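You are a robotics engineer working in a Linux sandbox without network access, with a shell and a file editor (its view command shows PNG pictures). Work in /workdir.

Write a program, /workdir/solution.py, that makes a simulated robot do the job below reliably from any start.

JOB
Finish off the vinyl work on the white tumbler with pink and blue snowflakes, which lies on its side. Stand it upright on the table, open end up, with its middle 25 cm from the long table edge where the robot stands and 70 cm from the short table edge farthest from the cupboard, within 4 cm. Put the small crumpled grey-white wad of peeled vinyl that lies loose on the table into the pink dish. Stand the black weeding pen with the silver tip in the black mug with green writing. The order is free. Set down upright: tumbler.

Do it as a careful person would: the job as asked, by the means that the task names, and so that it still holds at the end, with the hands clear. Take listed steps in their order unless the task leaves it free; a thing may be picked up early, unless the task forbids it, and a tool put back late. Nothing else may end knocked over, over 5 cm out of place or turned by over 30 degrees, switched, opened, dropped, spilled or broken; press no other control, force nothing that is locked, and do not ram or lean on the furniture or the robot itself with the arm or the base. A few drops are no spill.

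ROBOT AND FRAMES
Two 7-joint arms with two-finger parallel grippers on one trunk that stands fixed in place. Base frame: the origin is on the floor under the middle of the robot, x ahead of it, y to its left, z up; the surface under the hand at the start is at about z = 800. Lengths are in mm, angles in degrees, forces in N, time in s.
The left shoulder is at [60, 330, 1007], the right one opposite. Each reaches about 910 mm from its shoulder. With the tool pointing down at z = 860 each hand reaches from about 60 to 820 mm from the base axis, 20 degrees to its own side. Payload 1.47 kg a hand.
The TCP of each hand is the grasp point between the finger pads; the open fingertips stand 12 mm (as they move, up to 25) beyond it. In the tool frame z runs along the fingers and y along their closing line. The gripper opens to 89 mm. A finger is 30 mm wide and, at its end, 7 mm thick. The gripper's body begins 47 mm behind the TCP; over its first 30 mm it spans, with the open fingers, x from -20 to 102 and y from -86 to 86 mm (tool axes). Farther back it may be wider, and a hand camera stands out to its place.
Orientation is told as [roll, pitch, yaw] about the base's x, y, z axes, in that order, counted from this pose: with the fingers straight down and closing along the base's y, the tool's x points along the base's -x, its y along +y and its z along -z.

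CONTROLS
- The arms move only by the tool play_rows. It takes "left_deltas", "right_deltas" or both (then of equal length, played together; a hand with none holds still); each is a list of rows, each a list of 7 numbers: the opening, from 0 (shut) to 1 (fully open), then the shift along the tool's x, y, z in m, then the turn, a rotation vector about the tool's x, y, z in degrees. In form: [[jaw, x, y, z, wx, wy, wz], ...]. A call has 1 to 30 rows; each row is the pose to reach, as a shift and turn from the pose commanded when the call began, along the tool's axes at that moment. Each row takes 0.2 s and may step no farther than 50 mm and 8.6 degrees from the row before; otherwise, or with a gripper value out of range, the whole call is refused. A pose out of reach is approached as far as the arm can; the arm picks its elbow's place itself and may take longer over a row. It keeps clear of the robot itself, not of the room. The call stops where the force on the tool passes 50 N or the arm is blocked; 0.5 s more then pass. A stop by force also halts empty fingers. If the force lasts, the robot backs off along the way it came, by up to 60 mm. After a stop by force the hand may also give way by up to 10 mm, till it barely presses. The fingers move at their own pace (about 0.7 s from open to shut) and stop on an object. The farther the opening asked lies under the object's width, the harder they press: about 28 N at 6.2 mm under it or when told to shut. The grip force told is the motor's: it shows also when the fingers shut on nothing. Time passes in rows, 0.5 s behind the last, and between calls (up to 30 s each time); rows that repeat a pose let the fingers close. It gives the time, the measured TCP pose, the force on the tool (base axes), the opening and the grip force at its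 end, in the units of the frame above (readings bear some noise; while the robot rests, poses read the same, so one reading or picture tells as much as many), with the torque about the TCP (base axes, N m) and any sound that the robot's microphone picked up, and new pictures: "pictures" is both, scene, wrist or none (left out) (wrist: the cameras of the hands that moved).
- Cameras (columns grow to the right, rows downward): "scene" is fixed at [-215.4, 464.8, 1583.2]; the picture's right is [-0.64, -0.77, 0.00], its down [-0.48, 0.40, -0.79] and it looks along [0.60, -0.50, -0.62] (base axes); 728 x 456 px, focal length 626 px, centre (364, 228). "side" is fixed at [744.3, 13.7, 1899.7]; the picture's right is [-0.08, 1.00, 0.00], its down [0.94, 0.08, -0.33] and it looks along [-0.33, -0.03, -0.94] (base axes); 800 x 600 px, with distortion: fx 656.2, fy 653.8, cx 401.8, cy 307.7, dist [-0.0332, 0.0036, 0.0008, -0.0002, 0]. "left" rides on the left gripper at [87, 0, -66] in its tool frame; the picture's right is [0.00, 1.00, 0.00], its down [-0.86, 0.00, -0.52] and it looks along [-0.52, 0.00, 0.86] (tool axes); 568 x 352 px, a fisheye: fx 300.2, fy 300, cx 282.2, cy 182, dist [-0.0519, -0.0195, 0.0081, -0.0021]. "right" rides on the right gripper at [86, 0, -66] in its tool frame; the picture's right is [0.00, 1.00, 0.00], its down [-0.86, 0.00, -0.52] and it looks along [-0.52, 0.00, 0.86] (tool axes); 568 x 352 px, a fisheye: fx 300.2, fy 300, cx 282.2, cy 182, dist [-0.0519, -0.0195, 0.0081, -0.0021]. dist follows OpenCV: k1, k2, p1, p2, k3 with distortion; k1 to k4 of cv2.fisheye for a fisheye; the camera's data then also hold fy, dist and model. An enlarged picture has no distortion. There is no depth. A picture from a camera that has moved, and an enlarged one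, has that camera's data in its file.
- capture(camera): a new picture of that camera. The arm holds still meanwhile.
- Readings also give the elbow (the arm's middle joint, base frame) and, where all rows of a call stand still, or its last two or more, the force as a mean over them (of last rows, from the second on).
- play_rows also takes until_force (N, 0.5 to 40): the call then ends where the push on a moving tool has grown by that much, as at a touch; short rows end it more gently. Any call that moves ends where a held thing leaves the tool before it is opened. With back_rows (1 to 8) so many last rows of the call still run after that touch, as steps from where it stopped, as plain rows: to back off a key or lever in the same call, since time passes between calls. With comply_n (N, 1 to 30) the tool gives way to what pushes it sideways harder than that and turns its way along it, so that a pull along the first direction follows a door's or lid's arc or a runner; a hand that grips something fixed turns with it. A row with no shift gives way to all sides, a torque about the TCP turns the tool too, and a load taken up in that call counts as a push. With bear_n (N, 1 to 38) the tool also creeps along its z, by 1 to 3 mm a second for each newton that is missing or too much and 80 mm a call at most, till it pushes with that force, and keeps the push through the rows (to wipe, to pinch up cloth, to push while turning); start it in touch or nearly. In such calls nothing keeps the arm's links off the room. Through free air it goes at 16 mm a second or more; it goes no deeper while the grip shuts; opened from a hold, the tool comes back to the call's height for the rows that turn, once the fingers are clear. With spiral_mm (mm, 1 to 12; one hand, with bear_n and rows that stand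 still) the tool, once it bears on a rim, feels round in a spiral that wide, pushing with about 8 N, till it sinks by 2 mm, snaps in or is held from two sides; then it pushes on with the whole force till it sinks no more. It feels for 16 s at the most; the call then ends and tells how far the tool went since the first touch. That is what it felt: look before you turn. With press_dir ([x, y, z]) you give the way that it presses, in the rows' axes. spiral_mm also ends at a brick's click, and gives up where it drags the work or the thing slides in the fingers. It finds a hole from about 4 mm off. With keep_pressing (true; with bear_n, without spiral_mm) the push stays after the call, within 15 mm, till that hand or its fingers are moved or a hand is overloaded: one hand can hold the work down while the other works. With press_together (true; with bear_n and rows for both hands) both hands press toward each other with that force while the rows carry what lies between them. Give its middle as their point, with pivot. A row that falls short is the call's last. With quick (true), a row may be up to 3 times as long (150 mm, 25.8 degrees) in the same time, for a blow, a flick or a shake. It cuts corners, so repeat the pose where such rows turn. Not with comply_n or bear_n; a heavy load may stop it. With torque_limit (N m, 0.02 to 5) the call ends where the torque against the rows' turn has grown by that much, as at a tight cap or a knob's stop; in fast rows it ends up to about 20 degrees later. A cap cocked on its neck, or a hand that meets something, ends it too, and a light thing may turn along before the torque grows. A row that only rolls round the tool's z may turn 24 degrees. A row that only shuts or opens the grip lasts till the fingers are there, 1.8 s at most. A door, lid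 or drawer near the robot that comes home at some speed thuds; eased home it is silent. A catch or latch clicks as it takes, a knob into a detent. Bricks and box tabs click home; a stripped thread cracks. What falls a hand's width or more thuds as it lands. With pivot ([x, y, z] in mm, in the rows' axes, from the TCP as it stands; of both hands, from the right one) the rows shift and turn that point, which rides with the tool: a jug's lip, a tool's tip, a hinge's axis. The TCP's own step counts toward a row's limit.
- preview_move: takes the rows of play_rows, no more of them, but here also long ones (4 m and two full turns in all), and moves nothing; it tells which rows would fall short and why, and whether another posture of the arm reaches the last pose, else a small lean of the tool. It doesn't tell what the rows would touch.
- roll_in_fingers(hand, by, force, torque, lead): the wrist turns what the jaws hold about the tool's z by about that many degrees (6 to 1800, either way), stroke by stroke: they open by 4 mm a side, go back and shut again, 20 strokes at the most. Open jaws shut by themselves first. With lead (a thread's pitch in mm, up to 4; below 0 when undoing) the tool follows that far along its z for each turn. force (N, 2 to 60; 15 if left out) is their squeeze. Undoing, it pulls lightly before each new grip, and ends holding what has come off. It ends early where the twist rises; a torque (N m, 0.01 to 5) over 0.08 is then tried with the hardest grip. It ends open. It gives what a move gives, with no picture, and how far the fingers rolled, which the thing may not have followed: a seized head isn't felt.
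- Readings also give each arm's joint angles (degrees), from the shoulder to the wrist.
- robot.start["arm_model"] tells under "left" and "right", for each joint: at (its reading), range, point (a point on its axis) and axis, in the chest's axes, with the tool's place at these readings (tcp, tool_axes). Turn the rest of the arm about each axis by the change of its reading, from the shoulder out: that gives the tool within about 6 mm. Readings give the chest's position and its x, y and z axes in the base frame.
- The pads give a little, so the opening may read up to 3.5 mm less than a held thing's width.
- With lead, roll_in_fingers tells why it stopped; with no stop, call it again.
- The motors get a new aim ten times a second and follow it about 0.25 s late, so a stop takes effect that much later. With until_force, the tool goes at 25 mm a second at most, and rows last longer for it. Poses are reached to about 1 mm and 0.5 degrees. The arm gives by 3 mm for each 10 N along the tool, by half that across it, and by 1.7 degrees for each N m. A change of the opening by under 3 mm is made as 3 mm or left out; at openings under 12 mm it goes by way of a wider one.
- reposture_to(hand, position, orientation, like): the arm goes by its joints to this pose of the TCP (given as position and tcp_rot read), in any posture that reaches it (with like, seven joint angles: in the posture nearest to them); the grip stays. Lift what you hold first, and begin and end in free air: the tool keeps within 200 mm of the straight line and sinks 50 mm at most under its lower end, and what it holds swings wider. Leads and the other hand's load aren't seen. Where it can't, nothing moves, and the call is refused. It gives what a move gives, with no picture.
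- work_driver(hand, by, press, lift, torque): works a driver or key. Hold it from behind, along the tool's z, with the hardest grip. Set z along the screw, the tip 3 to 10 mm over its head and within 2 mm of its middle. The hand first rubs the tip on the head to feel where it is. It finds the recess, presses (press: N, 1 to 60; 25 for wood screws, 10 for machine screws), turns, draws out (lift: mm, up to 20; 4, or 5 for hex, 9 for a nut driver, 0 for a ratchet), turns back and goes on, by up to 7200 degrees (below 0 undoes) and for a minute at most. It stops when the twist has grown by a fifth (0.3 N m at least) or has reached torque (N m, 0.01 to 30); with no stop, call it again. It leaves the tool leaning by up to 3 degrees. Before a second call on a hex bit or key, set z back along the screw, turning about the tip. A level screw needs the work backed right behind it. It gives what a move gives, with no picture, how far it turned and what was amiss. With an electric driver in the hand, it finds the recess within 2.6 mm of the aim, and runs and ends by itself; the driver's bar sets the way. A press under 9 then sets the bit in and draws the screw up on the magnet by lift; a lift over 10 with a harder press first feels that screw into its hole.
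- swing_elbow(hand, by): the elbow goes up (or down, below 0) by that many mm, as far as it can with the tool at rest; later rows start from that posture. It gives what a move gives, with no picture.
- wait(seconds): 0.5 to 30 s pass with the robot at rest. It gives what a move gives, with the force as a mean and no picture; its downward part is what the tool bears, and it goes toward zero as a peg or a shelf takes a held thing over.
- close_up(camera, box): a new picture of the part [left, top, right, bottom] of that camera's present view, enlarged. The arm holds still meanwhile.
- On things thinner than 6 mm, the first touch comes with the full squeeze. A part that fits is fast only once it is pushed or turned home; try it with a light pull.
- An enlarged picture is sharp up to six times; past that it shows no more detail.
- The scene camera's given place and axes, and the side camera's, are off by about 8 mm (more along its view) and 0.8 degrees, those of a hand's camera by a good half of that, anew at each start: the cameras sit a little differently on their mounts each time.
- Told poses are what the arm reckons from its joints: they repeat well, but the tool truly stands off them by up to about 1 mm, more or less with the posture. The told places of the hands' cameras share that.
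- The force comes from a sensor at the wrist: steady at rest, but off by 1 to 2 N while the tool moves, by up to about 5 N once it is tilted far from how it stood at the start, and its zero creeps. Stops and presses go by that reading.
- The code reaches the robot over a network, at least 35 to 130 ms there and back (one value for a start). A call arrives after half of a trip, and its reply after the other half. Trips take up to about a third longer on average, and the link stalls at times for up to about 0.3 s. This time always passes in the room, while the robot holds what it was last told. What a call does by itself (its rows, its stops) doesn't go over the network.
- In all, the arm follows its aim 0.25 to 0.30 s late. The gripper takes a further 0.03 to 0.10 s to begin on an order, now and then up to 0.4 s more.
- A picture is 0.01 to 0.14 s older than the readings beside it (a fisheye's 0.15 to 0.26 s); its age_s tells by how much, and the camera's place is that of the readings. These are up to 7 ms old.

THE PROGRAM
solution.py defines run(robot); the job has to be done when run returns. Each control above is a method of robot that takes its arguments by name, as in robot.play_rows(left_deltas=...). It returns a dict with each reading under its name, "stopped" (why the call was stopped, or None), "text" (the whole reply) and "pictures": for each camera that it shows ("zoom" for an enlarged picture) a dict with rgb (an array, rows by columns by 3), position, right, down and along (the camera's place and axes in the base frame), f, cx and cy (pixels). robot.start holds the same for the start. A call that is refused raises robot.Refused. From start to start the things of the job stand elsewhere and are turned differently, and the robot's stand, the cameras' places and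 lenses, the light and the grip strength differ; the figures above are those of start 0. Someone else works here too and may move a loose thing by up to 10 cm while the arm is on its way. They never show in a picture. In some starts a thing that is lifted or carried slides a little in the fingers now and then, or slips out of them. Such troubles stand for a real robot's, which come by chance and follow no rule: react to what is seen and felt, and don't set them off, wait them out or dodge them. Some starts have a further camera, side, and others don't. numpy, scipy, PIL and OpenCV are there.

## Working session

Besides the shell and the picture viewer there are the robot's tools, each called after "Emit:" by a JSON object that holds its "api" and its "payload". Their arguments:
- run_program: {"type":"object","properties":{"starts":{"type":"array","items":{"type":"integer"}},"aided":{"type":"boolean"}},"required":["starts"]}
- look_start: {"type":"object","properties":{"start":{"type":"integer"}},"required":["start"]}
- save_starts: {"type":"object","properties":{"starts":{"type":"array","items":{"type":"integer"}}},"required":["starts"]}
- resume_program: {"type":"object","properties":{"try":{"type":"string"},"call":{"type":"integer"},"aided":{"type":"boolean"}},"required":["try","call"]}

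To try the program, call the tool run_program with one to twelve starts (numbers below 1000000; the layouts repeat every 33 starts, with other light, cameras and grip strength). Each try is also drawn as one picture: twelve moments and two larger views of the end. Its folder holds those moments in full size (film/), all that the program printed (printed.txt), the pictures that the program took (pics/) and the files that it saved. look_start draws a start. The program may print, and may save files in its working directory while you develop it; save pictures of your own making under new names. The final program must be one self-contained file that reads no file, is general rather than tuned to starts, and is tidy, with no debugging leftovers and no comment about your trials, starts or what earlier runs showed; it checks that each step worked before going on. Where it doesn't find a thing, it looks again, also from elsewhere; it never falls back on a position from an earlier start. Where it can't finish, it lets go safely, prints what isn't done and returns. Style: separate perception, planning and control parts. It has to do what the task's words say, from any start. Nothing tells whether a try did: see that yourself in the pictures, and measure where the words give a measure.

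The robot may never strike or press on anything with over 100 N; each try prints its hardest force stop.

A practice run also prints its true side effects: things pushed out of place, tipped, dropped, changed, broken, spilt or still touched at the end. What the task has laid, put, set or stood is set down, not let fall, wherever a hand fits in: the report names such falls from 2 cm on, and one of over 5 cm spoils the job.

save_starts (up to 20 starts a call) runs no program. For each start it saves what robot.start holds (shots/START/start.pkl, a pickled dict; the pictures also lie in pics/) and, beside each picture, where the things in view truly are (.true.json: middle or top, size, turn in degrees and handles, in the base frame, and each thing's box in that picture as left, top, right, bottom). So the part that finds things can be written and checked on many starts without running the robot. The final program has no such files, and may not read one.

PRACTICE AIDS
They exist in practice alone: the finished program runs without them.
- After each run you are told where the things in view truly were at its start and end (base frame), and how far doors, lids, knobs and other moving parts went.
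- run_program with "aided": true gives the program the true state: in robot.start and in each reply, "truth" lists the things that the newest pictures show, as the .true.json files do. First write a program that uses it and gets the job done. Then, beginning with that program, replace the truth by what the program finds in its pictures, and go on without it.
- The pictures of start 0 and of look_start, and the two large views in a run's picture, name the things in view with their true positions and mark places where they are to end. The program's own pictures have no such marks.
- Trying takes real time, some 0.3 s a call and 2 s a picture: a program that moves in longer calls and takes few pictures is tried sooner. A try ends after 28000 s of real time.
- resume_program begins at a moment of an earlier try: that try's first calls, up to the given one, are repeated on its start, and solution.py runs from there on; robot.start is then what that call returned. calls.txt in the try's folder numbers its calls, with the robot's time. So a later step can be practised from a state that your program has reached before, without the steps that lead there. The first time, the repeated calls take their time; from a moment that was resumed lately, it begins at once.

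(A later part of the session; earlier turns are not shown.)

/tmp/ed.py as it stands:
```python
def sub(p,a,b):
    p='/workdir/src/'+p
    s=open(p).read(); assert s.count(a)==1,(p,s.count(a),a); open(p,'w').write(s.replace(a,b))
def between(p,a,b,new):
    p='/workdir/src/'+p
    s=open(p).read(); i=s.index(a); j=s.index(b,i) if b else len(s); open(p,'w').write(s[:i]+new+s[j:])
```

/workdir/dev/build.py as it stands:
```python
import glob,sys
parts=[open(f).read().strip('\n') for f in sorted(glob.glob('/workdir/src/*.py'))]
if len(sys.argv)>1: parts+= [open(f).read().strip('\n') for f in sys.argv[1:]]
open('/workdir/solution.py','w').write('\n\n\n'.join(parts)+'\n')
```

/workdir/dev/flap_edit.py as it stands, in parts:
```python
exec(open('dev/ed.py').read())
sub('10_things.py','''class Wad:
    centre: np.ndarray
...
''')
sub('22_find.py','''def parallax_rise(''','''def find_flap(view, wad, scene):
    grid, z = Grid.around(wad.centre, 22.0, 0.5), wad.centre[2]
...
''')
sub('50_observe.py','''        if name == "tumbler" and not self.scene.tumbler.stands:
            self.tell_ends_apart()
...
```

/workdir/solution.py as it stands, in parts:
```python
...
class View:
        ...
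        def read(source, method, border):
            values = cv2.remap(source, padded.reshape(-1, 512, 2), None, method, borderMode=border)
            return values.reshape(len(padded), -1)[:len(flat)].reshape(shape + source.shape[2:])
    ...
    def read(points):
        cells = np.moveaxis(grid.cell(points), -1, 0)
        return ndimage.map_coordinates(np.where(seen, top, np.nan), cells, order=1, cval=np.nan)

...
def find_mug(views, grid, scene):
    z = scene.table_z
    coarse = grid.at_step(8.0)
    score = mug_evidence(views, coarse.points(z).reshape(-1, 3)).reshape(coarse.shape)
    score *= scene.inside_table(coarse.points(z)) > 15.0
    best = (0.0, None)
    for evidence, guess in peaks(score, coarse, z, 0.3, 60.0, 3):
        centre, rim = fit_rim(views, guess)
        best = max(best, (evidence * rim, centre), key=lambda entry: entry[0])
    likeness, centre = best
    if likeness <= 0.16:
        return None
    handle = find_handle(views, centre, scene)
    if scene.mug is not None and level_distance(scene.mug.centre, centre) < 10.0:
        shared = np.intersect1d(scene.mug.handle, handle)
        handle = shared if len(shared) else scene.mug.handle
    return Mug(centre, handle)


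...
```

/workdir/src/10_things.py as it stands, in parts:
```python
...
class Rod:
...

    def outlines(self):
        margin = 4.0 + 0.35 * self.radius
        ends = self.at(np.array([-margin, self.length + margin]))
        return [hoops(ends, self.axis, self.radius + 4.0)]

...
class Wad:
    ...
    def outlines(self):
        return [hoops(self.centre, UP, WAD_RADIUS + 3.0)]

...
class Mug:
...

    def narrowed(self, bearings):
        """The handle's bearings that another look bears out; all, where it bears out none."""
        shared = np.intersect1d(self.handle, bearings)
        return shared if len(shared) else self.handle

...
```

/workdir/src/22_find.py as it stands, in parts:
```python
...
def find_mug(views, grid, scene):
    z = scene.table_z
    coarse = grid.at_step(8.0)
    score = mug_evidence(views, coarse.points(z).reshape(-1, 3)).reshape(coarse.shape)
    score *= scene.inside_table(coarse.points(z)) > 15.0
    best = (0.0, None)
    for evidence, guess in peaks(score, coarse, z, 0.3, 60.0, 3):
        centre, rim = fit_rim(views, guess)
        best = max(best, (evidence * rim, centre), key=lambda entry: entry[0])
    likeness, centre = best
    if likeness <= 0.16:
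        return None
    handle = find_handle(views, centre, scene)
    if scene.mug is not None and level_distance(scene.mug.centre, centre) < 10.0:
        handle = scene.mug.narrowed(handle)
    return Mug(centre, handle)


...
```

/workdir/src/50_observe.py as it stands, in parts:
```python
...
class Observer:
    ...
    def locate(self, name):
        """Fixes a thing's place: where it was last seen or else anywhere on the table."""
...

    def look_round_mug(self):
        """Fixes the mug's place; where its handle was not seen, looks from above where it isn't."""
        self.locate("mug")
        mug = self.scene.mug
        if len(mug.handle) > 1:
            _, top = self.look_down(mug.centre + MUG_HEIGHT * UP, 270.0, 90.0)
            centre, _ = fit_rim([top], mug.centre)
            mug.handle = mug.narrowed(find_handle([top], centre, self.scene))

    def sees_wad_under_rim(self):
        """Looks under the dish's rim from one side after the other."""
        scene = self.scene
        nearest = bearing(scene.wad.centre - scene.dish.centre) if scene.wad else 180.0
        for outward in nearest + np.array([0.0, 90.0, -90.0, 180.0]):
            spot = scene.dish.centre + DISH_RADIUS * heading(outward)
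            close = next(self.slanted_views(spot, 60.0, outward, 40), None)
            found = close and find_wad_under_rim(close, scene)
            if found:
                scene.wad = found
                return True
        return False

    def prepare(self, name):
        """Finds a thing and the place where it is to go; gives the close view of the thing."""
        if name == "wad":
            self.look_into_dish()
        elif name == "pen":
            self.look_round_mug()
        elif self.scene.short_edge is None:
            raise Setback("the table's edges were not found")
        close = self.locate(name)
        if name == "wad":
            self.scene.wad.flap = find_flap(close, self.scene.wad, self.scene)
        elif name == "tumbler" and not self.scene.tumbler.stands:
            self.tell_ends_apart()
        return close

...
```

```bash
cd /workdir; python3 - <<'E'
exec(open('dev/ed.py').read())
between('50_observe.py','    def look_round_mug(self):','    def sees_wad_under_rim(self):','')
sub('50_observe.py','self.look_round_mug()','self.locate("mug")')
between('10_things.py','    def narrowed(self, bearings):','    def outlines(self):\n        parts','')
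sub('22_find.py','        handle = scene.mug.narrowed(handle)\n','        shared = np.intersect1d(scene.mug.handle, handle)\n        handle = shared if len(shared) else scene.mug.handle\n')
E
python3 dev/build.py; python3 dev/lint.py; diff final_v4.py solution.py; cp solution.py wip_v5.py; cp final_v4.py solution.py
cat runs/056_start410/printed.txt; awk '{printf "%s:%s ", $1, substr($4,1,4)} END{print ""}' runs/056_start410/calls.txt | fold -w 200 | head -40
```

```text
attrs never read set()
long [] trailing [] blank3 0
792c792
<         seen &= ((np.abs(np.cross(toward, heading(angles))[:, 2]) > 0.75) | (slant < 0.2))[:, None]
---
>         beside = (np.abs(np.cross(toward, heading(angles))[:, 2]) > 0.75) | (slant < 0.2)
794,796c794,797
<         total += (values * seen).sum(axis=1) / size ** 2
<         count += seen.sum(axis=1) / size ** 2
<         light = (seen & (values < 0.1)).sum(axis=1) >= 4
---
>         total += (values * seen).sum(axis=1) * beside / size ** 2
>         count += seen.sum(axis=1) * beside / size ** 2
>         unhidden = beside | (heading(angles) @ toward > 0.0)
>         light = unhidden & ((seen & (values < 0.1)).sum(axis=1) >= 4)
1465a1467
>     `way_out` is a level shift that comes before the lift.
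1473a1476
>     way_out: np.ndarray = field(default_factory=lambda: np.zeros(3))
1478a1482,1486
>     def lift(self, pose):
>         """The dense path that takes the gripped thing off the table."""
>         out = [pose.shifted(self.way_out + 4.0 * UP)] if self.way_out.any() else []
>         return densely(pose, out + [pose.shifted(self.way_out + 30.0 * UP)], 10.0)
> 
1558a1567,1576
> def pen_way_out(scene):
>     """The level shift that takes the lying pen clear of what stands close by or over it."""
>     column = scene.pen.spheres()[:, None, :3] + np.outer(np.arange(0.0, 100.0, 10.0), UP)
> 
>     def crowding(shift):
>         gaps = [thing.distance(column + shift).min() for thing in scene.things(without="pen")]
>         return max(0.0, PEN_RADIUS + 15.0 - min(gaps)) + 0.1 * np.linalg.norm(shift)
>     return min((r * heading(a) for r in (0.0, 20.0, 40.0) for a in range(0, 360, 30)), key=crowding)
> 
> 
1561c1579
<     pen = scene.pen
---
>     pen, way_out = scene.pen, pen_way_out(scene)
1571c1589,1590
<             yield Grasp(cost, pose, pen.in_tool(pose), opening, 2 * PEN_RADIUS, HOVER, is_interim)
---
>             yield Grasp(cost, pose, pen.in_tool(pose), opening, 2 * PEN_RADIUS, HOVER,
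>                         is_interim, way_out)
1735c1754
<                 way = densely(grasp.hover, [grasp.pose], 20.0)
---
>                 way = densely(grasp.hover, [grasp.pose], 20.0) + grasp.lift(grasp.pose)
1752c1771
<             cost += extra + self.put(name, side, grasp, grasp.pose, posture, tries=4)[0]
---
>             cost += extra + self.put(name, side, grasp, way[-1], posture, tries=4)[0]
2350c2369
<             self.carry(densely(self.pose, [self.pose.shifted(30.0 * UP)], 10.0))
---
>             self.carry(self.grasp.lift(self.pose))
Setback: the wad slipped out of the fingers
Setback: the fingers did not close on the pen
Setback: no hand can take the pen where it is
Setback: no hand can take the pen where it is
Setback: no hand can take the pen where it is
Setback: the tumbler slipped out of the fingers
Setback: the tumbler slipped out of the fingers
Setback: the tumbler slipped out of the fingers
Setback: no hand can take the pen where it is
Setback: no hand can take the pen where it is
Setback: no hand can take the pen where it is
Setback: no hand can take the pen where it is
Setback: no hand can take the pen where it is
Setback: no hand can take the pen where it is
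Setback: no hand can take the pen where it is
Setback: no hand can take the pen where it is
Done: put the wad of vinyl into the pink dish
NOT done: stand the weeding pen in the black mug
Done: stand the tumbler upright at its place
1:capt 2:capt 3:prev 4:play 5:repo 6:prev 7:play 8:prev 9:play 10:repo 11:prev 12:play 13:capt 14:prev 15:play 16:capt 17:prev 18:play 19:capt 20:prev 21:play 22:repo 23:prev 24:play 25:capt 26:prev 2
7:play 28:capt 29:prev 30:play 31:repo 32:prev 33:play 34:capt 35:prev 36:play 37:prev 38:play 39:capt 40:prev 41:play 42:repo 43:prev 44:play 45:capt 46:prev 47:play 48:capt 49:prev 50:play 51:capt 5
2:prev 53:play 54:capt 55:prev 56:play 57:repo 58:prev 59:play 60:capt 61:prev 62:play 63:capt 64:clos 65:prev 66:play 67:repo 68:prev 69:play 70:capt 71:clos 72:prev 73:play 74:repo 75:prev 76:play 7
7:capt 78:clos 79:prev 80:play 81:play 82:capt 83:play 84:play 85:play 86:play 87:play 88:play 89:play 90:play 91:play 92:play 93:play 94:play 95:prev 96:play 97:play 98:capt 99:clos 100:capt 101:clos
 102:prev 103:play 104:capt 105:clos 106:prev 107:play 108:capt 109:clos 110:prev 111:play 112:play 113:capt 114:play 115:play 116:play 117:play 118:play 119:play 120:play 121:play 122:play 123:play 1
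24:play 125:prev 126:play 127:capt 128:play 129:play 130:play 131:play 132:play 133:play 134:prev 135:play 136:repo 137:prev 138:play 139:play 140:capt 141:clos 142:prev 143:play 144:capt 145:clos 146
:prev 147:play 148:capt 149:clos 150:prev 151:play 152:play 153:capt 154:play 155:play 156:play 157:play 158:play 159:play 160:play 161:play 162:play 163:play 164:play 165:play 166:play 167:prev 168:p
lay 169:play 170:capt 171:clos 172:prev 173:play 174:capt 175:clos 176:prev 177:play 178:capt 179:clos 180:prev 181:play 182:capt 183:clos 184:prev 185:play 186:capt 187:clos 188:prev 189:play 190:cap
t 191:clos 192:prev 193:play 194:capt 195:clos 196:prev 197:play 198:capt 199:clos 200:prev 201:play 202:capt 203:clos 204:prev 205:play 206:repo 207:prev 208:play 209:prev 210:play 211:repo 212:prev 
213:play 214:play 215:capt 216:play 217:play 218:capt 219:play 220:play 221:play 222:play 223:play 224:play 225:capt 226:play 227:prev 228:play 229:play 230:prev 231:play 232:play 233:capt 234:clos 23
5:prev 236:play 237:capt 238:clos 239:prev 240:play 241:repo 242:prev 243:play 244:capt 245:clos 246:prev 247:play 248:play 249:play 250:capt 251:play 252:play 253:capt 254:play 255:play 256:play 257:
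play 258:play 259:play 260:capt 261:play 262:play 263:play 264:play 265:play 266:play 267:play 268:prev 269:play 270:capt 271:clos 272:prev 273:play 274:capt 275:clos 276:prev 277:play 278:play 279:ca
pt 280:clos 281:prev 282:play 283:play 284:play 285:capt 286:play 287:play 288:capt 289:play 290:play 291:play 292:play 293:play 294:play 295:capt 296:play 297:prev 298:play 299:play 300:prev 301:play
 302:repo 303:prev 304:play 305:play 306:capt 307:clos 308:prev 309:play 310:capt 311:clos 312:prev 313:play 314:capt 315:clos 316:prev 317:play 318:play 319:capt 320:clos 321:prev 322:play 323:repo 3
24:prev 325:play 326:play 327:capt 328:play 329:play 330:capt 331:play 332:play 333:play 334:play 335:play 336:play 337:capt 338:play 339:prev 340:play 341:capt 342:play 343:play 344:play 345:play 346
:play 347:play 348:play 349:play 350:play 351:play 352:prev 353:play 354:repo 355:prev 356:play 357:capt 358:clos 359:prev 360:play 361:capt 362:clos 363:prev 364:play 365:repo 366:prev 367:play 368:p
rev 369:play 370:repo 371:prev 372:play 373:capt 374:clos 375:prev 376:play 377:capt 378:clos 379:prev 380:play 381:capt 382:clos 383:prev 384:play 385:capt 386:clos 387:prev 388:play 389:capt 390:clo
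s 391:prev 392:play 393:capt 394:clos 395:prev 396:play 397:capt 398:clos 399:prev 400:play 401:capt 402:clos 403:prev 404:play 405:capt 406:clos 407:prev 408:play 409:capt 410:clos 411:prev 412:play 
413:capt 414:clos 415:prev 416:play 417:capt 418:clos 419:prev 420:play 421:capt 422:clos 423:prev 424:play 425:capt 426:clos 427:prev 428:play 429:capt 430:clos 431:prev 432:play 433:capt 434:clos 43
5:prev 436:play 437:repo 438:prev 439:play 
```

```bash
cd /workdir; cat exp/spy.py > exp/penonly.py; echo "STEPS={'pen':STEPS['pen']}; Job.ROUNDS=1" >> exp/penonly.py; python3 dev/build.py exp/penonly.py; sed -n 150,170p runs/056_start410/calls.txt
```

```text
150 198.1 s preview_move
151 200.4 s play_rows
152 201.6 s play_rows
153 201.7 s capture
154 202.5 s play_rows
155 205.4 s play_rows
156 209.6 s play_rows
157 210.3 s play_rows
158 211.7 s play_rows
159 213.0 s play_rows
160 214.3 s play_rows
161 215.6 s play_rows
162 216.9 s play_rows
163 218.1 s play_rows
164 219.5 s play_rows
165 221.0 s play_rows
166 222.6 s play_rows
167 222.8 s preview_move
168 224.6 s play_rows
169 226.1 s play_rows
170 226.2 s capture
```

Emit:
{"api": "resume_program", "payload": {"try": "056_start410", "call": 166, "aided": true}}

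```text
start 410: the program ran to its end; ended at 368 s after 103 calls; force stops 0; side effects: none; picture: runs/057_start410/film.png
truly, at the start (base frame, mm): snowflake tumbler middle [638.0, 113.0, 837.0], turned -112.0 degrees; craft table top [630.0, 100.0, 800.0], turned -90.0 degrees; vinyl wad middle [319.0, 120.0, 806.0], turned -16.0 degrees; scrap dish middle [467.0, -94.0, 815.0], turned -1.0 degrees; weeding pen middle [248.0, -41.0, 807.0], turned -90.0 degrees; steel mug middle [232.0, -199.0, 844.0], turned -56.0 degrees; vinyl wad middle [482.0, -94.0, 811.0], turned -1.0 degrees; vinyl overhang middle [542.0, 151.0, 836.0], its own corners [[537.0, 152.0, 800.0], [538.0, 152.0, 800.0], [546.0, 149.0, 800.0], [546.0, 149.0, 800.0]], 39% lying open; tumbler cradle middle [545.0, -320.0, 821.0], turned -90.0 degrees
truly, at the end (base frame, mm): snowflake tumbler middle [638.0, 113.0, 837.0], turned -112.0 degrees; craft table top [630.0, 100.0, 800.0], turned -90.0 degrees; vinyl wad middle [448.0, -96.0, 810.0], turned -123.0 degrees; scrap dish middle [467.0, -94.0, 815.0], turned -1.0 degrees; weeding pen middle [263.0, -219.0, 875.0], turned -48.0 degrees; steel mug middle [234.0, -201.0, 844.0], turned -57.0 degrees; epoxy cup middle [485.0, 600.0, 831.0], turned -90.0 degrees; resin ball middle [502.0, 429.0, 823.0], turned -90.0 degrees; paint brush middle [545.0, -530.0, 804.0], turned -2.0 degrees; microfibre cloth middle [543.0, -658.0, 803.0], its own corners [[466.0, -583.0, 803.0], [470.0, -730.0, 805.0], [617.0, -730.0, 804.0], [613.0, -583.0, 803.0]], 100% lying open; vinyl squeegee middle [490.0, -451.0, 805.0], turned -82.0 degrees; epoxy brush middle [465.0, 790.0, 804.0], turned -87.0 degrees; heat gun switch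 middle [639.0, 685.0, 857.0], turned to -12.0 degrees (shut -12.0, open 12.0); eye bolt middle [550.0, 434.0, 808.0], turned 100.0 degrees; weeding pen button middle [270.0, -227.0, 942.0], slid to -0.0 (shut 0.0, open 5.0); heat gun middle [613.0, 685.0, 827.0], turned -90.0 degrees
truly, parts that move: heat gun switch turns from -12 (shut) to 12 (open) degrees: -12 at the start, -12 to -12 on the way, -12 at the end; kitchen scale tare button slides from 0 (shut) to 2 (open) mm: -0 at the start, -0 to -0 on the way, -0 at the end; weeding pen button slides from 0 (shut) to 5 (open) mm: -0 at the start, -0 to -0 on the way, -0 at the end; UV lamp key slides from 0 (shut) to 2 (open) mm: -0 at the start, -0 to -0 on the way, -0 at the end
Done: stand the weeding pen in the black mug
```

```bash
cd /workdir; cp final_v4.py solution.py; grep -n -A70 '=====' runs/057_start410/trace.txt | cut -c1-230 | grep -v 'VIEW.*zoom' | head -90
```

```text
48:===== pen
49-  # 60 304.9 play r 6 [302.0, -730.7, 1112.0] F [0.5, 0.5, 0.9] w 88.4 0.1 
50-  # 61 307.6 repo r 0 [311.0, -142.4, 1107.8] F [0.7, 0.4, 0.6] w 88.4 0.1 
51-  # 63 309.2 play r 5 [311.4, -143.1, 1053.4] F [0.1, 0.1, 0.5] w 88.4 0.2 
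52-VIEW 14 right pen/prepare/mug/examine bler[638,113,837]-112/90 wad[448,-96,810]-123/0 dish[467,-94,815]-1/0 pen[273,-115,805]99/90 mug[232,-199,844]-56/0 wad[482,-94,811]-1/0
54-find_mug -> Mug[ 247.5 -190.5  800.6] hx57  
55-  # 67 310.7 play r 3 [333.5, -69.9, 980.8] F [0.6, -0.1, 0.5] w 88.4 0.1 
56-VIEW 16 right prepare/pen/examine bler[638,113,837]-112/90 wad[448,-96,810]-123/0 dish[467,-94,815]-1/0 pen[273,-115,805]99/90 mug[232,-199,844]-56/0 wad[482,-94,811]-1/0
58-find_pen -> Rod[ 276.  -109.   806.6] b10 z0.00  
59-pick pen -> (right Grasp P[ 316.4 -101.9  828.5] x10 z-170 t6 o36)  1.1s
60-  # 71 314.2 play r 5 [323.1, -100.7, 893.1] F [0.6, -0.1, 0.6] w 36.0 0.2 
61-  # 72 315.4 play r 3 [323.1, -100.6, 893.1] F [0.6, 0.3, 0.6] w 36.0 0.1 
62-VIEW 18 right take bler[638,113,837]-112/90 wad[448,-96,810]-123/0 dish[467,-94,815]-1/0 pen[273,-115,805]99/90 mug[232,-199,844]-56/0 wad[482,-94,811]-1/0
63-pen_side_shift -> [ 0.5 -3.  -0. ]  
64-confirm pen -> [ 0.5 -3.  -0. ]  
65-  # 74 316.2 play r 1 [323.6, -103.5, 892.8] F [1.0, 0.2, 0.4] w 36.0 0.2 
66-  # 75 319.2 play r 8 [316.6, -104.4, 833.5] F [0.5, 0.1, 0.1] w 36.0 0.0 
67-  # 76 322.9 play r 24 [317.0, -105.0, 826.1] F [0.7, 0.1, 0.5] w 36.4 0.0 stopped in row 16 (right hand): the force on the tool changed by as much as was asked; the
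68-lower_to_touch right P[ 316.9 -104.8  828.5] x10 z-170 t6 -> -2.38  3.9s
69-  # 77 323.6 play r 1 [316.9, -104.9, 827.1] F [0.6, 0.0, 0.2] w 36.4 0.0 
70-  # 78 324.6 play r 1 [317.4, -104.7, 828.2] F [0.7, -0.2, 0.3] w 19.0 0.0 
71-  # 79 325.9 play r 1 [317.6, -104.5, 828.0] F [0.6, 0.2, 0.1] w 15.3 0.1 
72-  # 80 327.2 play r 1 [317.7, -104.5, 828.1] F [0.6, 0.1, 0.2] w 15.3 18.5 
73-  # 81 328.6 play r 3 [317.7, -104.5, 828.1] F [0.7, 0.2, 0.2] w 18.4 0.1 
74-  # 82 330.0 play r 3 [317.7, -104.5, 828.2] F [0.6, 0.5, 0.2] w 15.3 27.7 
75-  # 83 332.2 play r 8 [337.1, -69.9, 857.8] F [0.8, 0.0, -0.3] w 15.3 27.9 
76-     IN pen [-42.1   0.2  27.6] tilt 90 z 827.0
77-VIEW 19 right put_pen bler[638,113,837]-112/90 wad[448,-96,810]-123/0 dish[467,-94,815]-1/0 pen[293,-78,835]100/90 mug[232,-199,844]-56/0 wad[482,-94,811]-1/0
78-pen_end_error -> 3.5  
79-  # 86 337.7 play r 22 [253.8, -203.2, 1034.4] F [0.8, 1.3, 0.6] w 15.3 28.3 
80-     IN pen [-43.6  -0.1  27. ] tilt 170 z 921.0
81-carry_to_place -> Put P[ 255.  -203.4  924.3] x-60 z-60 t74 o32.0  5.8s
82-  # 87 342.2 play r 13 [255.0, -204.4, 937.9] F [0.7, 1.2, 0.9] w 15.3 28.3 
83-     IN pen [-43.3  -0.   26.5] tilt 170 z 824.0
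84-  # 88 346.0 play r 21 [255.0, -204.6, 924.7] F [0.3, 0.9, 1.6] w 15.3 28.4 stopped in row 16 (right hand): the force on the tool changed by as much as was asked; the
85-     IN pen [-44.1  -0.6  26.5] tilt 171 z 811.0
86-lower_to_touch right P[ 255.  -203.4  924.3] x-60 z-60 t74 -> 0.427  7.8s
87-  # 89 347.2 play r 3 [256.6, -207.1, 925.3] F [0.4, 1.5, 0.7] w 15.3 28.6 
88-     IN pen [-43.6  -0.6  27. ] tilt 171 z 812.0
89-  # 90 348.6 play r 3 [256.7, -207.2, 925.3] F [0.8, 1.3, 0.8] w 19.0 0.1 
90-  # 91 349.8 play r 3 [256.7, -207.2, 925.3] F [0.6, 1.2, 0.6] w 22.1 0.1 
91-  # 92 351.1 play r 3 [256.7, -207.2, 925.3] F [0.7, 1.1, 0.6] w 32.0 0.1 
92-  # 93 353.7 play r 10 [235.2, -170.0, 1027.7] F [0.7, 1.2, 0.7] w 32.0 0.1 
93-  # 95 358.7 play r 21 [252.9, -186.0, 1062.4] F [0.2, 0.0, 0.0] w 32.0 0.1 
94-  # 96 360.4 play r 3 [253.4, -185.5, 1062.7] F [0.2, -0.2, 0.1] w 88.7 0.1 
95-VIEW 20 right check/pen/is_in_place bler[638,113,837]-112/90 wad[448,-96,810]-123/0 dish[467,-94,815]-1/0 pen[263,-219,875]-48/171 mug[234,-201,844]-57/0 wad[482,-94,811]-1/0
97-mug_is_unmoved -> True  
98-pen_is_in_mug -> True  
99-is_in_place pen -> True  5.8s
100-  # 100 362.9 play r 7 [336.1, -124.2, 1110.1] F [0.2, 0.0, 0.2] w 88.7 0.0 
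101-  # 101 365.7 repo r 0 [340.3, -600.2, 1140.1] F [0.3, 0.3, 0.7] w 88.7 0.1 
102-  # 103 367.6 play r 6 [340.0, -600.1, 1139.1] F [0.4, 0.4, 0.3] w 88.7 0.1 
103-real 278.86762833595276
```

View /workdir/runs/057_start410/film.png

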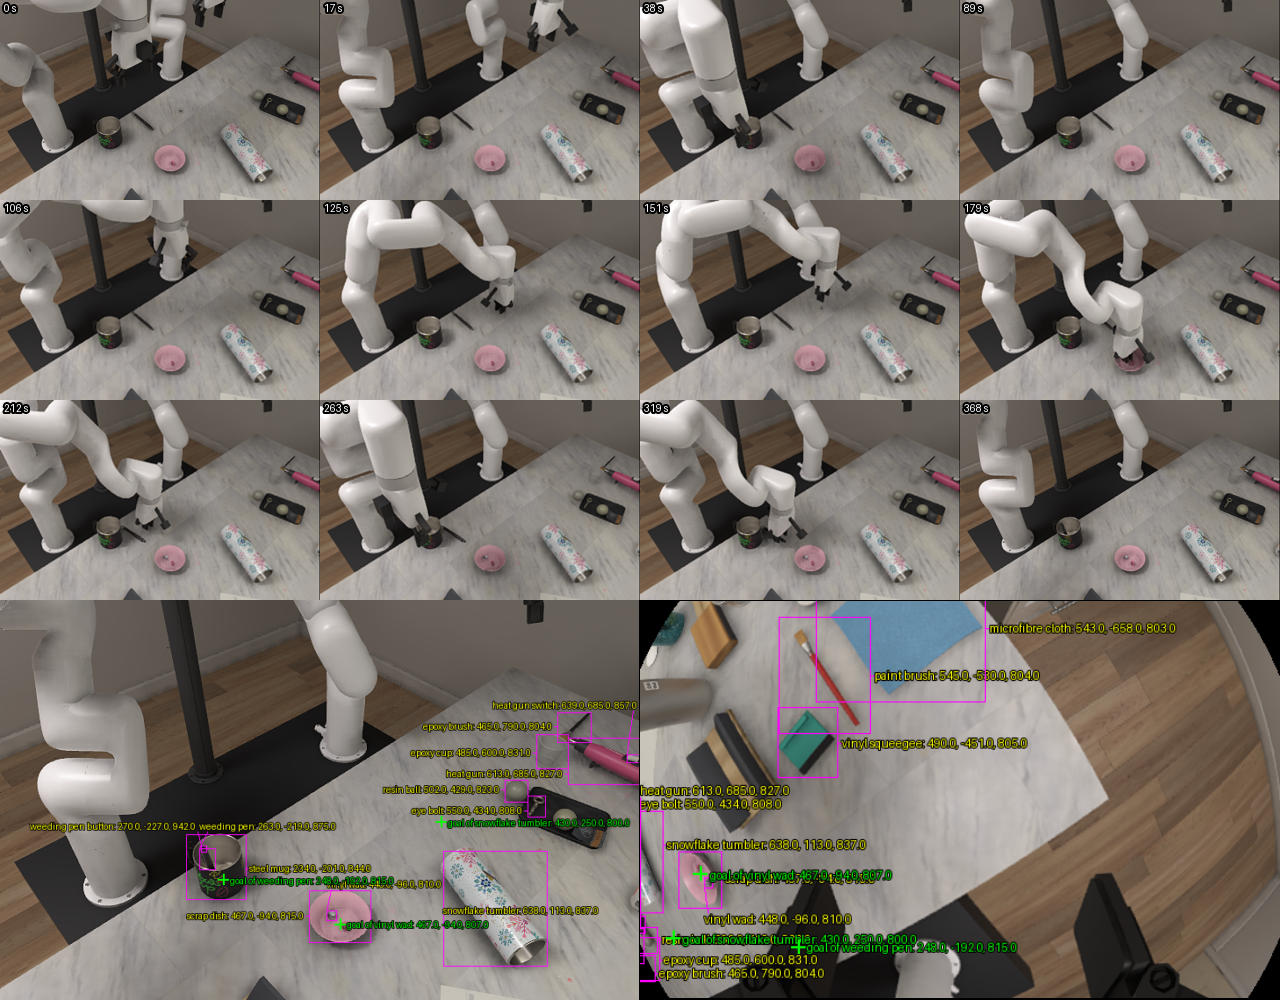

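```bash
cd /workdir; cat dev/pmc.py | head -70; nproc; python3 dev/build.py exp/penonly.py
```

```text
import sys,pickle,time,glob
src=''.join(open(f).read() for f in sorted(glob.glob('src/*.py')))
exec(src)
np.set_printoptions(precision=0,suppress=True,linewidth=200)
start=pickle.load(open('shots/0/start.pkl','rb'))
lay=pickle.load(open('dev/lay.pkl','rb'))
def scene_of(k):
    T=lay[k]; sc=Scene(); tb=T['craft table']; tp=tb.get('centre',tb.get('top'))
    sc.long_edge=(np.array([1.,0,0]),tp[0]-450.+20); sc.short_edge=(np.array([0,-1.,0]),-(tp[1]+820.))
    m=T['steel mug']; h=m['yaw']-105.; sc.mug=Mug(at_height(np.array(m['centre'])-16.5*heading(m['yaw']-90.),800.),np.array([h]))
    sc.dish=Dish(at_height(T['scrap dish']['centre'],800.))
    t=T['snowflake tumbler']; a=heading(t['yaw']+90.); sc.tumbler=Rod(np.array(t['centre'])-a*102,a,205.,37.)
    return sc,np.array(T['weeding pen']['centre'])
def cases(seed,n,far,turn):
    rng=np.random.default_rng(seed); out=0
    while out<n:
        k=int(rng.integers(33)); sc,p=scene_of(k)
        c=at_height(p+rng.uniform(30,far)*heading(rng.uniform(0,360)),806.); a=heading(rng.uniform(-turn,turn))
        sc.pen=Rod(c-a*PEN_LENGTH/2,a,PEN_LENGTH,PEN_RADIUS); pts=sc.pen.at(np.linspace(0,137,30))
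        gaps=[t.distance(pts).min()-6 for t in(sc.mug,sc.dish)]
        if min(gaps)<3 or level_distances(pts,sc.mug.centre).min()<45 or level_distances(pts,sc.dish.centre).min()<50 or sc.inside_table(c)<15: continue
        if min(gaps)>60: continue
        out+=1; yield k,sc,gaps
if __name__=='__main__':
    seed,n,far,turn=map(int,sys.argv[1:5]); res={'proper':0,'interim':0,'none':0}; t=time.time()
    for k,sc,gaps in cases(seed,n,far,turn):
        s,g=Planner(start,sc).pick('pen')
        r='none' if g is None else 'interim' if g.interim else 'proper'; res[r]+=1
        if g is None: print(k,sc.pen.centre[:2],round(bearing(sc.pen.axis)),'mug',sc.mug.centre[:2],int(wrap(sc.mug.handle[0])),'dish',sc.dish.centre[:2],'gaps',np.array(gaps),flush=True)
    print(res,time.time()-t)
2
```

Emit:
{"api": "resume_program", "payload": {"try": "050_start342", "call": 151, "aided": true}}

```text
start 342: the program ran to its end; ended at 418 s after 156 calls; force stops 0; side effects: none; picture: runs/058_start342/film.png
truly, at the start (base frame, mm): snowflake tumbler middle [638.0, 113.0, 837.0], turned -112.0 degrees; craft table top [630.0, 100.0, 800.0], turned -90.0 degrees; vinyl wad middle [399.0, 61.0, 806.0], turned 115.0 degrees; scrap dish middle [508.0, -186.0, 815.0], turned 9.0 degrees; weeding pen middle [248.0, -41.0, 807.0], turned -90.0 degrees; steel mug middle [323.0, -192.0, 844.0], turned 1.0 degrees; vinyl overhang middle [542.0, 151.0, 836.0], its own corners [[537.0, 152.0, 800.0], [538.0, 152.0, 800.0], [546.0, 149.0, 800.0], [546.0, 149.0, 800.0]], 39% lying open; weeding pen button middle [315.0, -40.0, 806.0], slid to -0.0 (shut 0.0, open 5.0); vinyl wad middle [523.0, -184.0, 811.0], turned 9.0 degrees; tumbler cradle middle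 [545.0, -320.0, 821.0], turned -90.0 degrees; short vinyl strip middle [619.0, 148.0, 814.0], its own corners [[572.0, 179.0, 834.0], [666.0, 114.0, 802.0], [663.0, 110.0, 800.0], [569.0, 179.0, 829.0]], 100% lying open; resin ball middle [502.0, 429.0, 823.0], turned -90.0 degrees
truly, at the end (base frame, mm): snowflake tumbler middle [638.0, 113.0, 837.0], turned -112.0 degrees; craft table top [630.0, 100.0, 800.0], turned -90.0 degrees; vinyl wad middle [490.0, -188.0, 810.0], turned 94.0 degrees; scrap dish middle [508.0, -186.0, 815.0], turned 9.0 degrees; weeding pen middle [345.0, -199.0, 876.0], turned 155.0 degrees; steel mug middle [325.0, -193.0, 844.0], turned -1.0 degrees; epoxy cup middle [485.0, 600.0, 831.0], turned -90.0 degrees; resin ball middle [502.0, 429.0, 823.0], turned -90.0 degrees; paint brush middle [545.0, -530.0, 804.0], turned -2.0 degrees; microfibre cloth middle [543.0, -658.0, 803.0], its own corners [[466.0, -583.0, 803.0], [470.0, -730.0, 805.0], [617.0, -730.0, 804.0], [613.0, -583.0, 803.0]], 100% lying open; vinyl squeegee middle [490.0, -451.0, 805.0], turned -82.0 degrees; epoxy brush middle [465.0, 790.0, 804.0], turned -87.0 degrees; eye bolt middle [550.0, 434.0, 808.0], turned 100.0 degrees; heat gun middle [613.0, 685.0, 827.0], turned -90.0 degrees; weeding pen button middle [352.0, -208.0, 942.0], slid to -0.0 (shut 0.0, open 5.0)
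truly, parts that move: weeding pen button slides from 0 (shut) to 5 (open) mm: -0 at the start, -0 to -0 on the way, -0 at the end; heat gun switch turns from -12 (shut) to 12 (open) degrees: -12 at the start, -12 to -12 on the way, -12 at the end; UV lamp key slides from 0 (shut) to 2 (open) mm: -0 at the start, -0 to -0 on the way, -0 at the end; kitchen scale tare button slides from 0 (shut) to 2 (open) mm: -0 at the start, -0 to -0 on the way, -0 at the end
Done: stand the weeding pen in the black mug
```

```bash
cd /workdir; cp final_v4.py solution.py; grep -n -A140 '=====' runs/058_start342/trace.txt | cut -c1-200 | grep -E 'pick|SETBACK|=====|carry_to|is_in_place|confirm|find_pen|find_mug|lower'; (python3 dev/pmc.py 7 100 100 40 > /tmp/pmc1.txt &  python3 dev/pmc.py 8 100 110 180 > /tmp/pmc2.txt; wait); cat /tmp/pmc1.txt /tmp/pmc2.txt
```

```text
47:===== pen
53-find_mug -> Mug[ 322.5 -176.5  800.7] h-104.0  
57-find_pen -> Rod[ 316.  -106.   806.7] b12 z0.00  
58-pick pen -> (left Grasp P[367.5 -95.1 830.7] x12 z-168 t20 o26)  1.0s
68-confirm pen -> [-0.1  0.5  0. ]  
72-lower_to_touch left P[367.4 -94.6 830.7] x12 z-168 t20 -> -2.52  3.8s
84-carry_to_place -> Put P[351.5  10.9 830.7] x12 z-168 t20 o26  2.0s
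89-lower_to_touch left P[351.5  10.9 830.7] x12 z-168 t20 -> -0.224  5.0s
100-VIEW 19 right check/pen/is_in_place bler[638,113,837]-112/90 wad[490,-188,810]94/0 dish[508,-186,815]9/0 pen[298,-4,806]-76/90 mug[323,-192,844]1/0 wad[523,-184,811]9/0
101-VIEW 20 right check/pen/is_in_place/zoom
104-is_in_place pen -> False  10.8s
105:===== pen
109-find_mug -> Mug[ 323.  -176.   800.7] h-104.0  
113-find_pen -> Rod[302.   -3.6 806.7] b13 z0.00  
114-pick pen -> (right Grasp P[341.9   5.7 828.5] x13 z-167 t6 o36)  2.2s
119-confirm pen -> [-0.1  0.5  0. ]  
123-lower_to_touch right P[341.8   6.1 828.5] x13 z-167 t6 -> -2.44  4.7s
136-carry_to_place -> Put P[ 333.5 -186.5  924.3] x-45 z-45 t74 o32.0  5.9s
141-lower_to_touch right P[ 333.5 -186.5  924.3] x-45 z-45 t74 -> -0.235  8.6s
152-VIEW 27 right check/pen/is_in_place bler[638,113,837]-112/90 wad[490,-188,810]94/0 dish[508,-186,815]9/0 pen[345,-199,876]155/171 mug[325,-193,844]-1/0 wad[523,-184,811]9/0
153-VIEW 28 right check/pen/is_in_place/zoom
156-is_in_place pen -> True  7.0s
4 [341. -78.] 27 mug [ 367. -349.] 120 dish [ 379. -131.] gaps [172.  16.]
15 [ 276. -171.] 28 mug [ 324. -206.] -74 dish [ 488. -134.] gaps [ 3. 94.]
21 [ 227. -122.] -24 mug [ 227. -180.] -123 dish [545. -89.] gaps [  3. 204.]
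{'proper': 83, 'interim': 14, 'none': 3} 198.48854207992554
{'proper': 87, 'interim': 13, 'none': 0} 202.5459189414978
```

```bash
cd /workdir; cat src/40_control.py; for s in 411 419; do echo == $s; cat runs/056_start$s/printed.txt; grep -v -E 'play_rows$|capture$|preview_move$|close_up$|reposture_to$' runs/056_start$s/calls.txt | head; done; ls runs/056_start411
```

```text
# ---------------------------------------------------------------------------
# Control
# ---------------------------------------------------------------------------

class Setback(Exception):
    """A step did not work out."""


class Hands:
    """Turns poses into robot calls and keeps the newest readings."""

    ROWS_PER_CALL = 30
    JAW_STEP = 3.5

    def __init__(self, robot):
        self.robot = robot
        self.readings = dict(robot.start)
        self.opening = {side: self.width(side) for side in SIDES}

    def note(self, reply):
        self.readings.update(reply)
        return reply

    def pose(self, side):
        return read_pose(self.readings, side)

    def joints(self, side):
        return np.array(self.readings[f"{side}_joint angles"], float)

    def width(self, side):
        return float(self.readings[f"{side}_grip_width"])

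    def squeeze(self, side):
        return float(self.readings[f"{side}_finger_force"])

    def upward_force(self, side):
        return float(self.readings[f"{side}_ft_force"][2])

    def is_at(self, side, pose):
        return self.pose(side).distance_to(pose) < 5.0 and self.pose(side).angle_to(pose) < 3.0

    def rows(self, side, path):
        start = self.pose(side)
        jaw = float(np.clip(self.opening[side] / FULL_OPENING, 0.0, 1.0))
        rows = [[jaw, *(start.to_tool(pose.p) / 1000.0),
                 *(turn_between(start.axes, pose.axes) @ start.axes)] for pose in path]
        return {f"{side}_deltas": np.array(rows).tolist()}

    def play(self, side, path, **options):
        """Follows a dense path; gives the reason if the robot stopped on the way."""
        while path:
            start = self.pose(side)
            path = start.steps_to(path[0], 45.0, 8.0) + path[1:]
            rows = list(itertools.takewhile(lambda pose: start.angle_to(pose) < 150.0,
                                            path[:self.ROWS_PER_CALL]))
            reply = self.note(self.robot.play_rows(**self.rows(side, rows), **options))
            if reply["stopped"]:
                return reply["stopped"]
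            if self.pose(side).distance_to(rows[-1]) > 20.0:
                return "the arm fell short"
            path = path[len(rows):]
        return None

    def move(self, side, pose, step=30.0, **options):
        path = self.pose(side).steps_to(pose, step, max(step / 5.0, 1.0))
        return self.play(side, path, **options)

    def can_play(self, side, path):
        """Asks the robot whether it would follow the path to its end."""
        stride = int(np.ceil(len(path) / self.ROWS_PER_CALL))
        try:
            reply = self.robot.preview_move(**self.rows(side, path[::-stride][::-1]))
        except self.robot.Refused:
            return True
        return "would fall short" not in reply["text"]

    def jump(self, side, pose, posture):
        angles = Rotation.from_matrix(pose.axes @ TOOL_DOWN).as_euler("xyz", degrees=True)
        try:
            reply = self.robot.reposture_to(hand=side, position=pose.p.tolist(),
                                            orientation=angles.tolist(), like=posture.tolist())
        except self.robot.Refused as refusal:
            return str(refusal)
        return self.note(reply)["stopped"]

    def lower_to_touch(self, side, pose, force, margin, beyond, step):
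        """Comes down on `pose`, slowly within the margin; gives how far over it the touch was."""
        stopped = (self.move(side, pose.shifted(margin * UP), 8.0, until_force=force + 3.0)
                   or self.move(side, pose.shifted(-beyond * UP), step, until_force=force))
        felt = stopped is not None and "force" in stopped
        return self.pose(side).p[2] - pose.p[2] if felt else None

    def grip(self, side, opening, rows=3):
        self.opening[side] = min(opening, FULL_OPENING)
        return self.play(side, [self.pose(side)] * rows)

    def feel_for(self, side, width):
        """Closes step by step till the fingers meet something of about this width."""
        opening, stopped = min(self.opening[side], width + 3 * self.JAW_STEP), None
        while opening > max(width - 9.0, 6.0) and self.squeeze(side) < 5.0 and not stopped:
            opening -= self.JAW_STEP
            stopped = self.grip(side, opening, rows=1)
        return stopped

    def clamp(self, side):
        """Lets what the fingers have met settle between them, then grips it fully."""
        return self.grip(side, self.width(side) + self.JAW_STEP) or self.grip(side, 0.0)

    def ease_open(self, side, opening):
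        for _ in range(2):
            self.grip(side, self.width(side) + self.JAW_STEP)
        self.grip(side, max(opening, self.opening[side]))

    def picture(self, side):
        return self.note(self.robot.capture(camera=side))["pictures"][side]

    def enlarged(self, side, box):
        return self.note(self.robot.close_up(camera=side, box=box))["pictures"]["zoom"]


class Pilot:
    """Takes the empty hands from place to place."""

    def __init__(self, hands, planner):
        self.hands, self.planner = hands, planner

    def state(self, side):
        return dict(side=side, start=self.hands.pose(side), joints=self.hands.joints(side),
                    opening=self.hands.opening[side],
                    idle_joints=self.hands.joints(other_side(side)))

    def follow(self, side, leg):
        if isinstance(leg, tuple):
            return self.hands.jump(side, *leg) is None
        return self.hands.can_play(side, leg) and self.hands.play(side, leg) is None

    def travel(self, side, goal):
        for attempt in range(3):
            if self.hands.is_at(side, goal):
                break
            if attempt == 2:
                escapes = itertools.islice(self.planner.escapes(**self.state(side)), 4)
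                any(self.follow(side, path) for path in escapes)
            legs = self.planner.route(goal=goal, may_glide=attempt != 1, **self.state(side))
            all(self.follow(side, leg) for leg in legs or [])
        return self.hands.is_at(side, goal)

    def rest(self, side):
        return self.travel(side, self.planner.rest_pose(side))

    def send(self, side, goal):
        """Takes one hand to a goal, with the other out of its way."""
        return self.rest(other_side(side)) and self.travel(side, goal)


== 411
Setback: the fingers did not close on the wad
Setback: the pen slipped out of the fingers
Done: put the wad of vinyl into the pink dish
Done: stand the weeding pen in the black mug
Done: stand the tumbler upright at its place
== 419
Setback: the fingers did not close on the pen
Setback: the fingers did not close on the pen
Setback: the tumbler slipped out of the fingers
Setback: the tumbler slipped out of the fingers
Done: put the wad of vinyl into the pink dish
Done: stand the weeding pen in the black mug
Done: stand the tumbler upright at its place
calls.txt
film
film.png
pics
printed.txt
solution.py
```

```bash
cd /workdir; python3 dev/build.py exp/spy.py
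```

```text
(no output)
```

Emit:
{"api": "run_program", "payload": {"starts": [411,419], "aided": true}}

```text
start 411: the program ran to its end; ended at 407 s after 295 calls; force stops 0; side effects: none; picture: runs/059_start411/film.png
truly, at the start (base frame, mm): snowflake tumbler middle [688.0, 63.0, 837.0], turned -112.0 degrees; craft table top [680.0, 50.0, 800.0], turned -90.0 degrees; vinyl wad middle [534.0, 43.0, 806.0], turned -169.0 degrees; scrap dish middle [488.0, -134.0, 815.0], turned -85.0 degrees; weeding pen middle [298.0, -91.0, 807.0], turned -90.0 degrees; steel mug middle [332.0, -220.0, 844.0], turned 31.0 degrees; vinyl overhang middle [592.0, 101.0, 836.0], its own corners [[587.0, 102.0, 800.0], [588.0, 102.0, 800.0], [596.0, 99.0, 800.0], [596.0, 99.0, 800.0]], 39% lying open; vinyl wad middle [490.0, -149.0, 811.0], turned -85.0 degrees; long vinyl strip middle [653.0, 49.0, 812.0], its own corners [[694.0, 20.0, 826.0], [600.0, 85.0, 802.0], [604.0, 89.0, 801.0], [695.0, 21.0, 821.0]], 100% lying open; resin ball middle [552.0, 379.0, 823.0], turned -90.0 degrees
truly, at the end (base frame, mm): snowflake tumbler middle [480.0, 202.0, 903.0], turned 11.0 degrees; craft table top [680.0, 50.0, 800.0], turned -90.0 degrees; vinyl wad middle [489.0, -126.0, 810.0], turned -152.0 degrees; scrap dish middle [488.0, -134.0, 815.0], turned -85.0 degrees; weeding pen middle [340.0, -235.0, 876.0], turned -167.0 degrees; steel mug middle [334.0, -223.0, 844.0], turned 30.0 degrees; epoxy cup middle [535.0, 550.0, 831.0], turned -90.0 degrees; epoxy brush middle [515.0, 740.0, 804.0], turned -87.0 degrees; vinyl squeegee middle [540.0, -501.0, 805.0], turned -82.0 degrees; weeding pen button middle [345.0, -245.0, 942.0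], slid to -0.0 (shut 0.0, open 5.0); paint brush middle [595.0, -580.0, 804.0], turned -2.0 degrees; microfibre cloth middle [593.0, -708.0, 803.0], its own corners [[516.0, -633.0, 803.0], [520.0, -780.0, 805.0], [667.0, -780.0, 804.0], [663.0, -633.0, 803.0]], 100% lying open; resin ball middle [552.0, 379.0, 823.0], turned -90.0 degrees
truly, parts that move: heat gun switch turns from -12 (shut) to 12 (open) degrees: -12 at the start, -12 to -12 on the way, -12 at the end; weeding pen button slides from 0 (shut) to 5 (open) mm: -0 at the start, -0 to -0 on the way, -0 at the end; kitchen scale tare button slides from 0 (shut) to 2 (open) mm: -0 at the start, -0 to -0 on the way, -0 at the end
Setback: the fingers did not close on the pen
Setback: the tumbler slipped out of the fingers
Done: put the wad of vinyl into the pink dish
Done: stand the weeding pen in the black mug
Done: stand the tumbler upright at its place

start 419: the program ran to its end; ended at 566 s after 427 calls; force stops 0; side effects: none; picture: runs/059_start419/film.png
truly, at the start (base frame, mm): snowflake tumbler middle [638.0, 163.0, 837.0], turned -111.0 degrees; craft table top [630.0, 150.0, 800.0], turned -90.0 degrees; vinyl wad middle [498.0, 139.0, 806.0], turned -122.0 degrees; scrap dish middle [504.0, -113.0, 815.0], turned 23.0 degrees; weeding pen middle [248.0, 9.0, 807.0], turned -90.0 degrees; steel mug middle [259.0, -162.0, 844.0], turned 143.0 degrees; vinyl overhang middle [542.0, 201.0, 836.0], its own corners [[537.0, 202.0, 800.0], [537.0, 202.0, 800.0], [546.0, 199.0, 800.0], [546.0, 199.0, 800.0]], 39% lying open; weeding pen button middle [315.0, 10.0, 806.0], slid to -0.0 (shut 0.0, open 5.0); vinyl wad middle [518.0, -107.0, 811.0], turned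 23.0 degrees; resin ball middle [502.0, 479.0, 823.0], turned -90.0 degrees; tumbler cradle middle [545.0, -270.0, 821.0], turned -90.0 degrees; eye bolt middle [550.0, 484.0, 808.0], turned 100.0 degrees; resin ball middle [620.0, 473.0, 826.0], turned -90.0 degrees
truly, at the end (base frame, mm): snowflake tumbler middle [431.0, 301.0, 903.0], turned -31.0 degrees; craft table top [630.0, 150.0, 800.0], turned -90.0 degrees; vinyl wad middle [492.0, -119.0, 807.0], turned -57.0 degrees; scrap dish middle [504.0, -113.0, 815.0], turned 23.0 degrees; weeding pen middle [269.0, -195.0, 875.0], turned -111.0 degrees; steel mug middle [259.0, -162.0, 844.0], turned 143.0 degrees; epoxy cup middle [485.0, 650.0, 831.0], turned -90.0 degrees; resin ball middle [502.0, 479.0, 823.0], turned -90.0 degrees; microfibre cloth middle [543.0, -607.0, 803.0], its own corners [[466.0, -533.0, 803.0], [470.0, -680.0, 805.0], [617.0, -680.0, 804.0], [613.0, -533.0, 803.0]], 100% lying open; eye bolt middle [550.0, 484.0, 808.0], turned 100.0 degrees; paint brush middle [545.0, -480.0, 804.0], turned -2.0 degrees; vinyl squeegee middle [490.0, -401.0, 805.0], turned -82.0 degrees; epoxy brush middle [465.0, 840.0, 804.0], turned -87.0 degrees; heat gun switch middle [639.0, 735.0, 857.0], turned to -12.0 degrees (shut -12.0, open 12.0); resin ball middle [620.0, 473.0, 826.0], turned -90.0 degrees; heat gun middle [613.0, 735.0, 827.0], turned -90.0 degrees
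truly, parts that move: weeding pen button slides from 0 (shut) to 5 (open) mm: -0 at the start, -0 to -0 on the way, -0 at the end; UV lamp key slides from 0 (shut) to 2 (open) mm: -0 at the start, -0 to -0 on the way, -0 at the end; heat gun switch turns from -12 (shut) to 12 (open) degrees: -12 at the start, -12 to -12 on the way, -12 at the end; kitchen scale tare button slides from 0 (shut) to 2 (open) mm: -0 at the start, -0 to -0 on the way, -0 at the end; UV lamp tray slides from 0 (shut) to 85 (open) mm: 0 at the start, 0 to 0 on the way, 0 at the end
Setback: the wad slipped out of the fingers
Setback: the tumbler slipped out of the fingers
Setback: there is no way to the place of the tumbler
Setback: the tumbler slipped out of the fingers
Setback: the tumbler slipped out of the fingers
Done: put the wad of vinyl into the pink dish
Done: stand the weeding pen in the black mug
Done: stand the tumbler upright at its place
```

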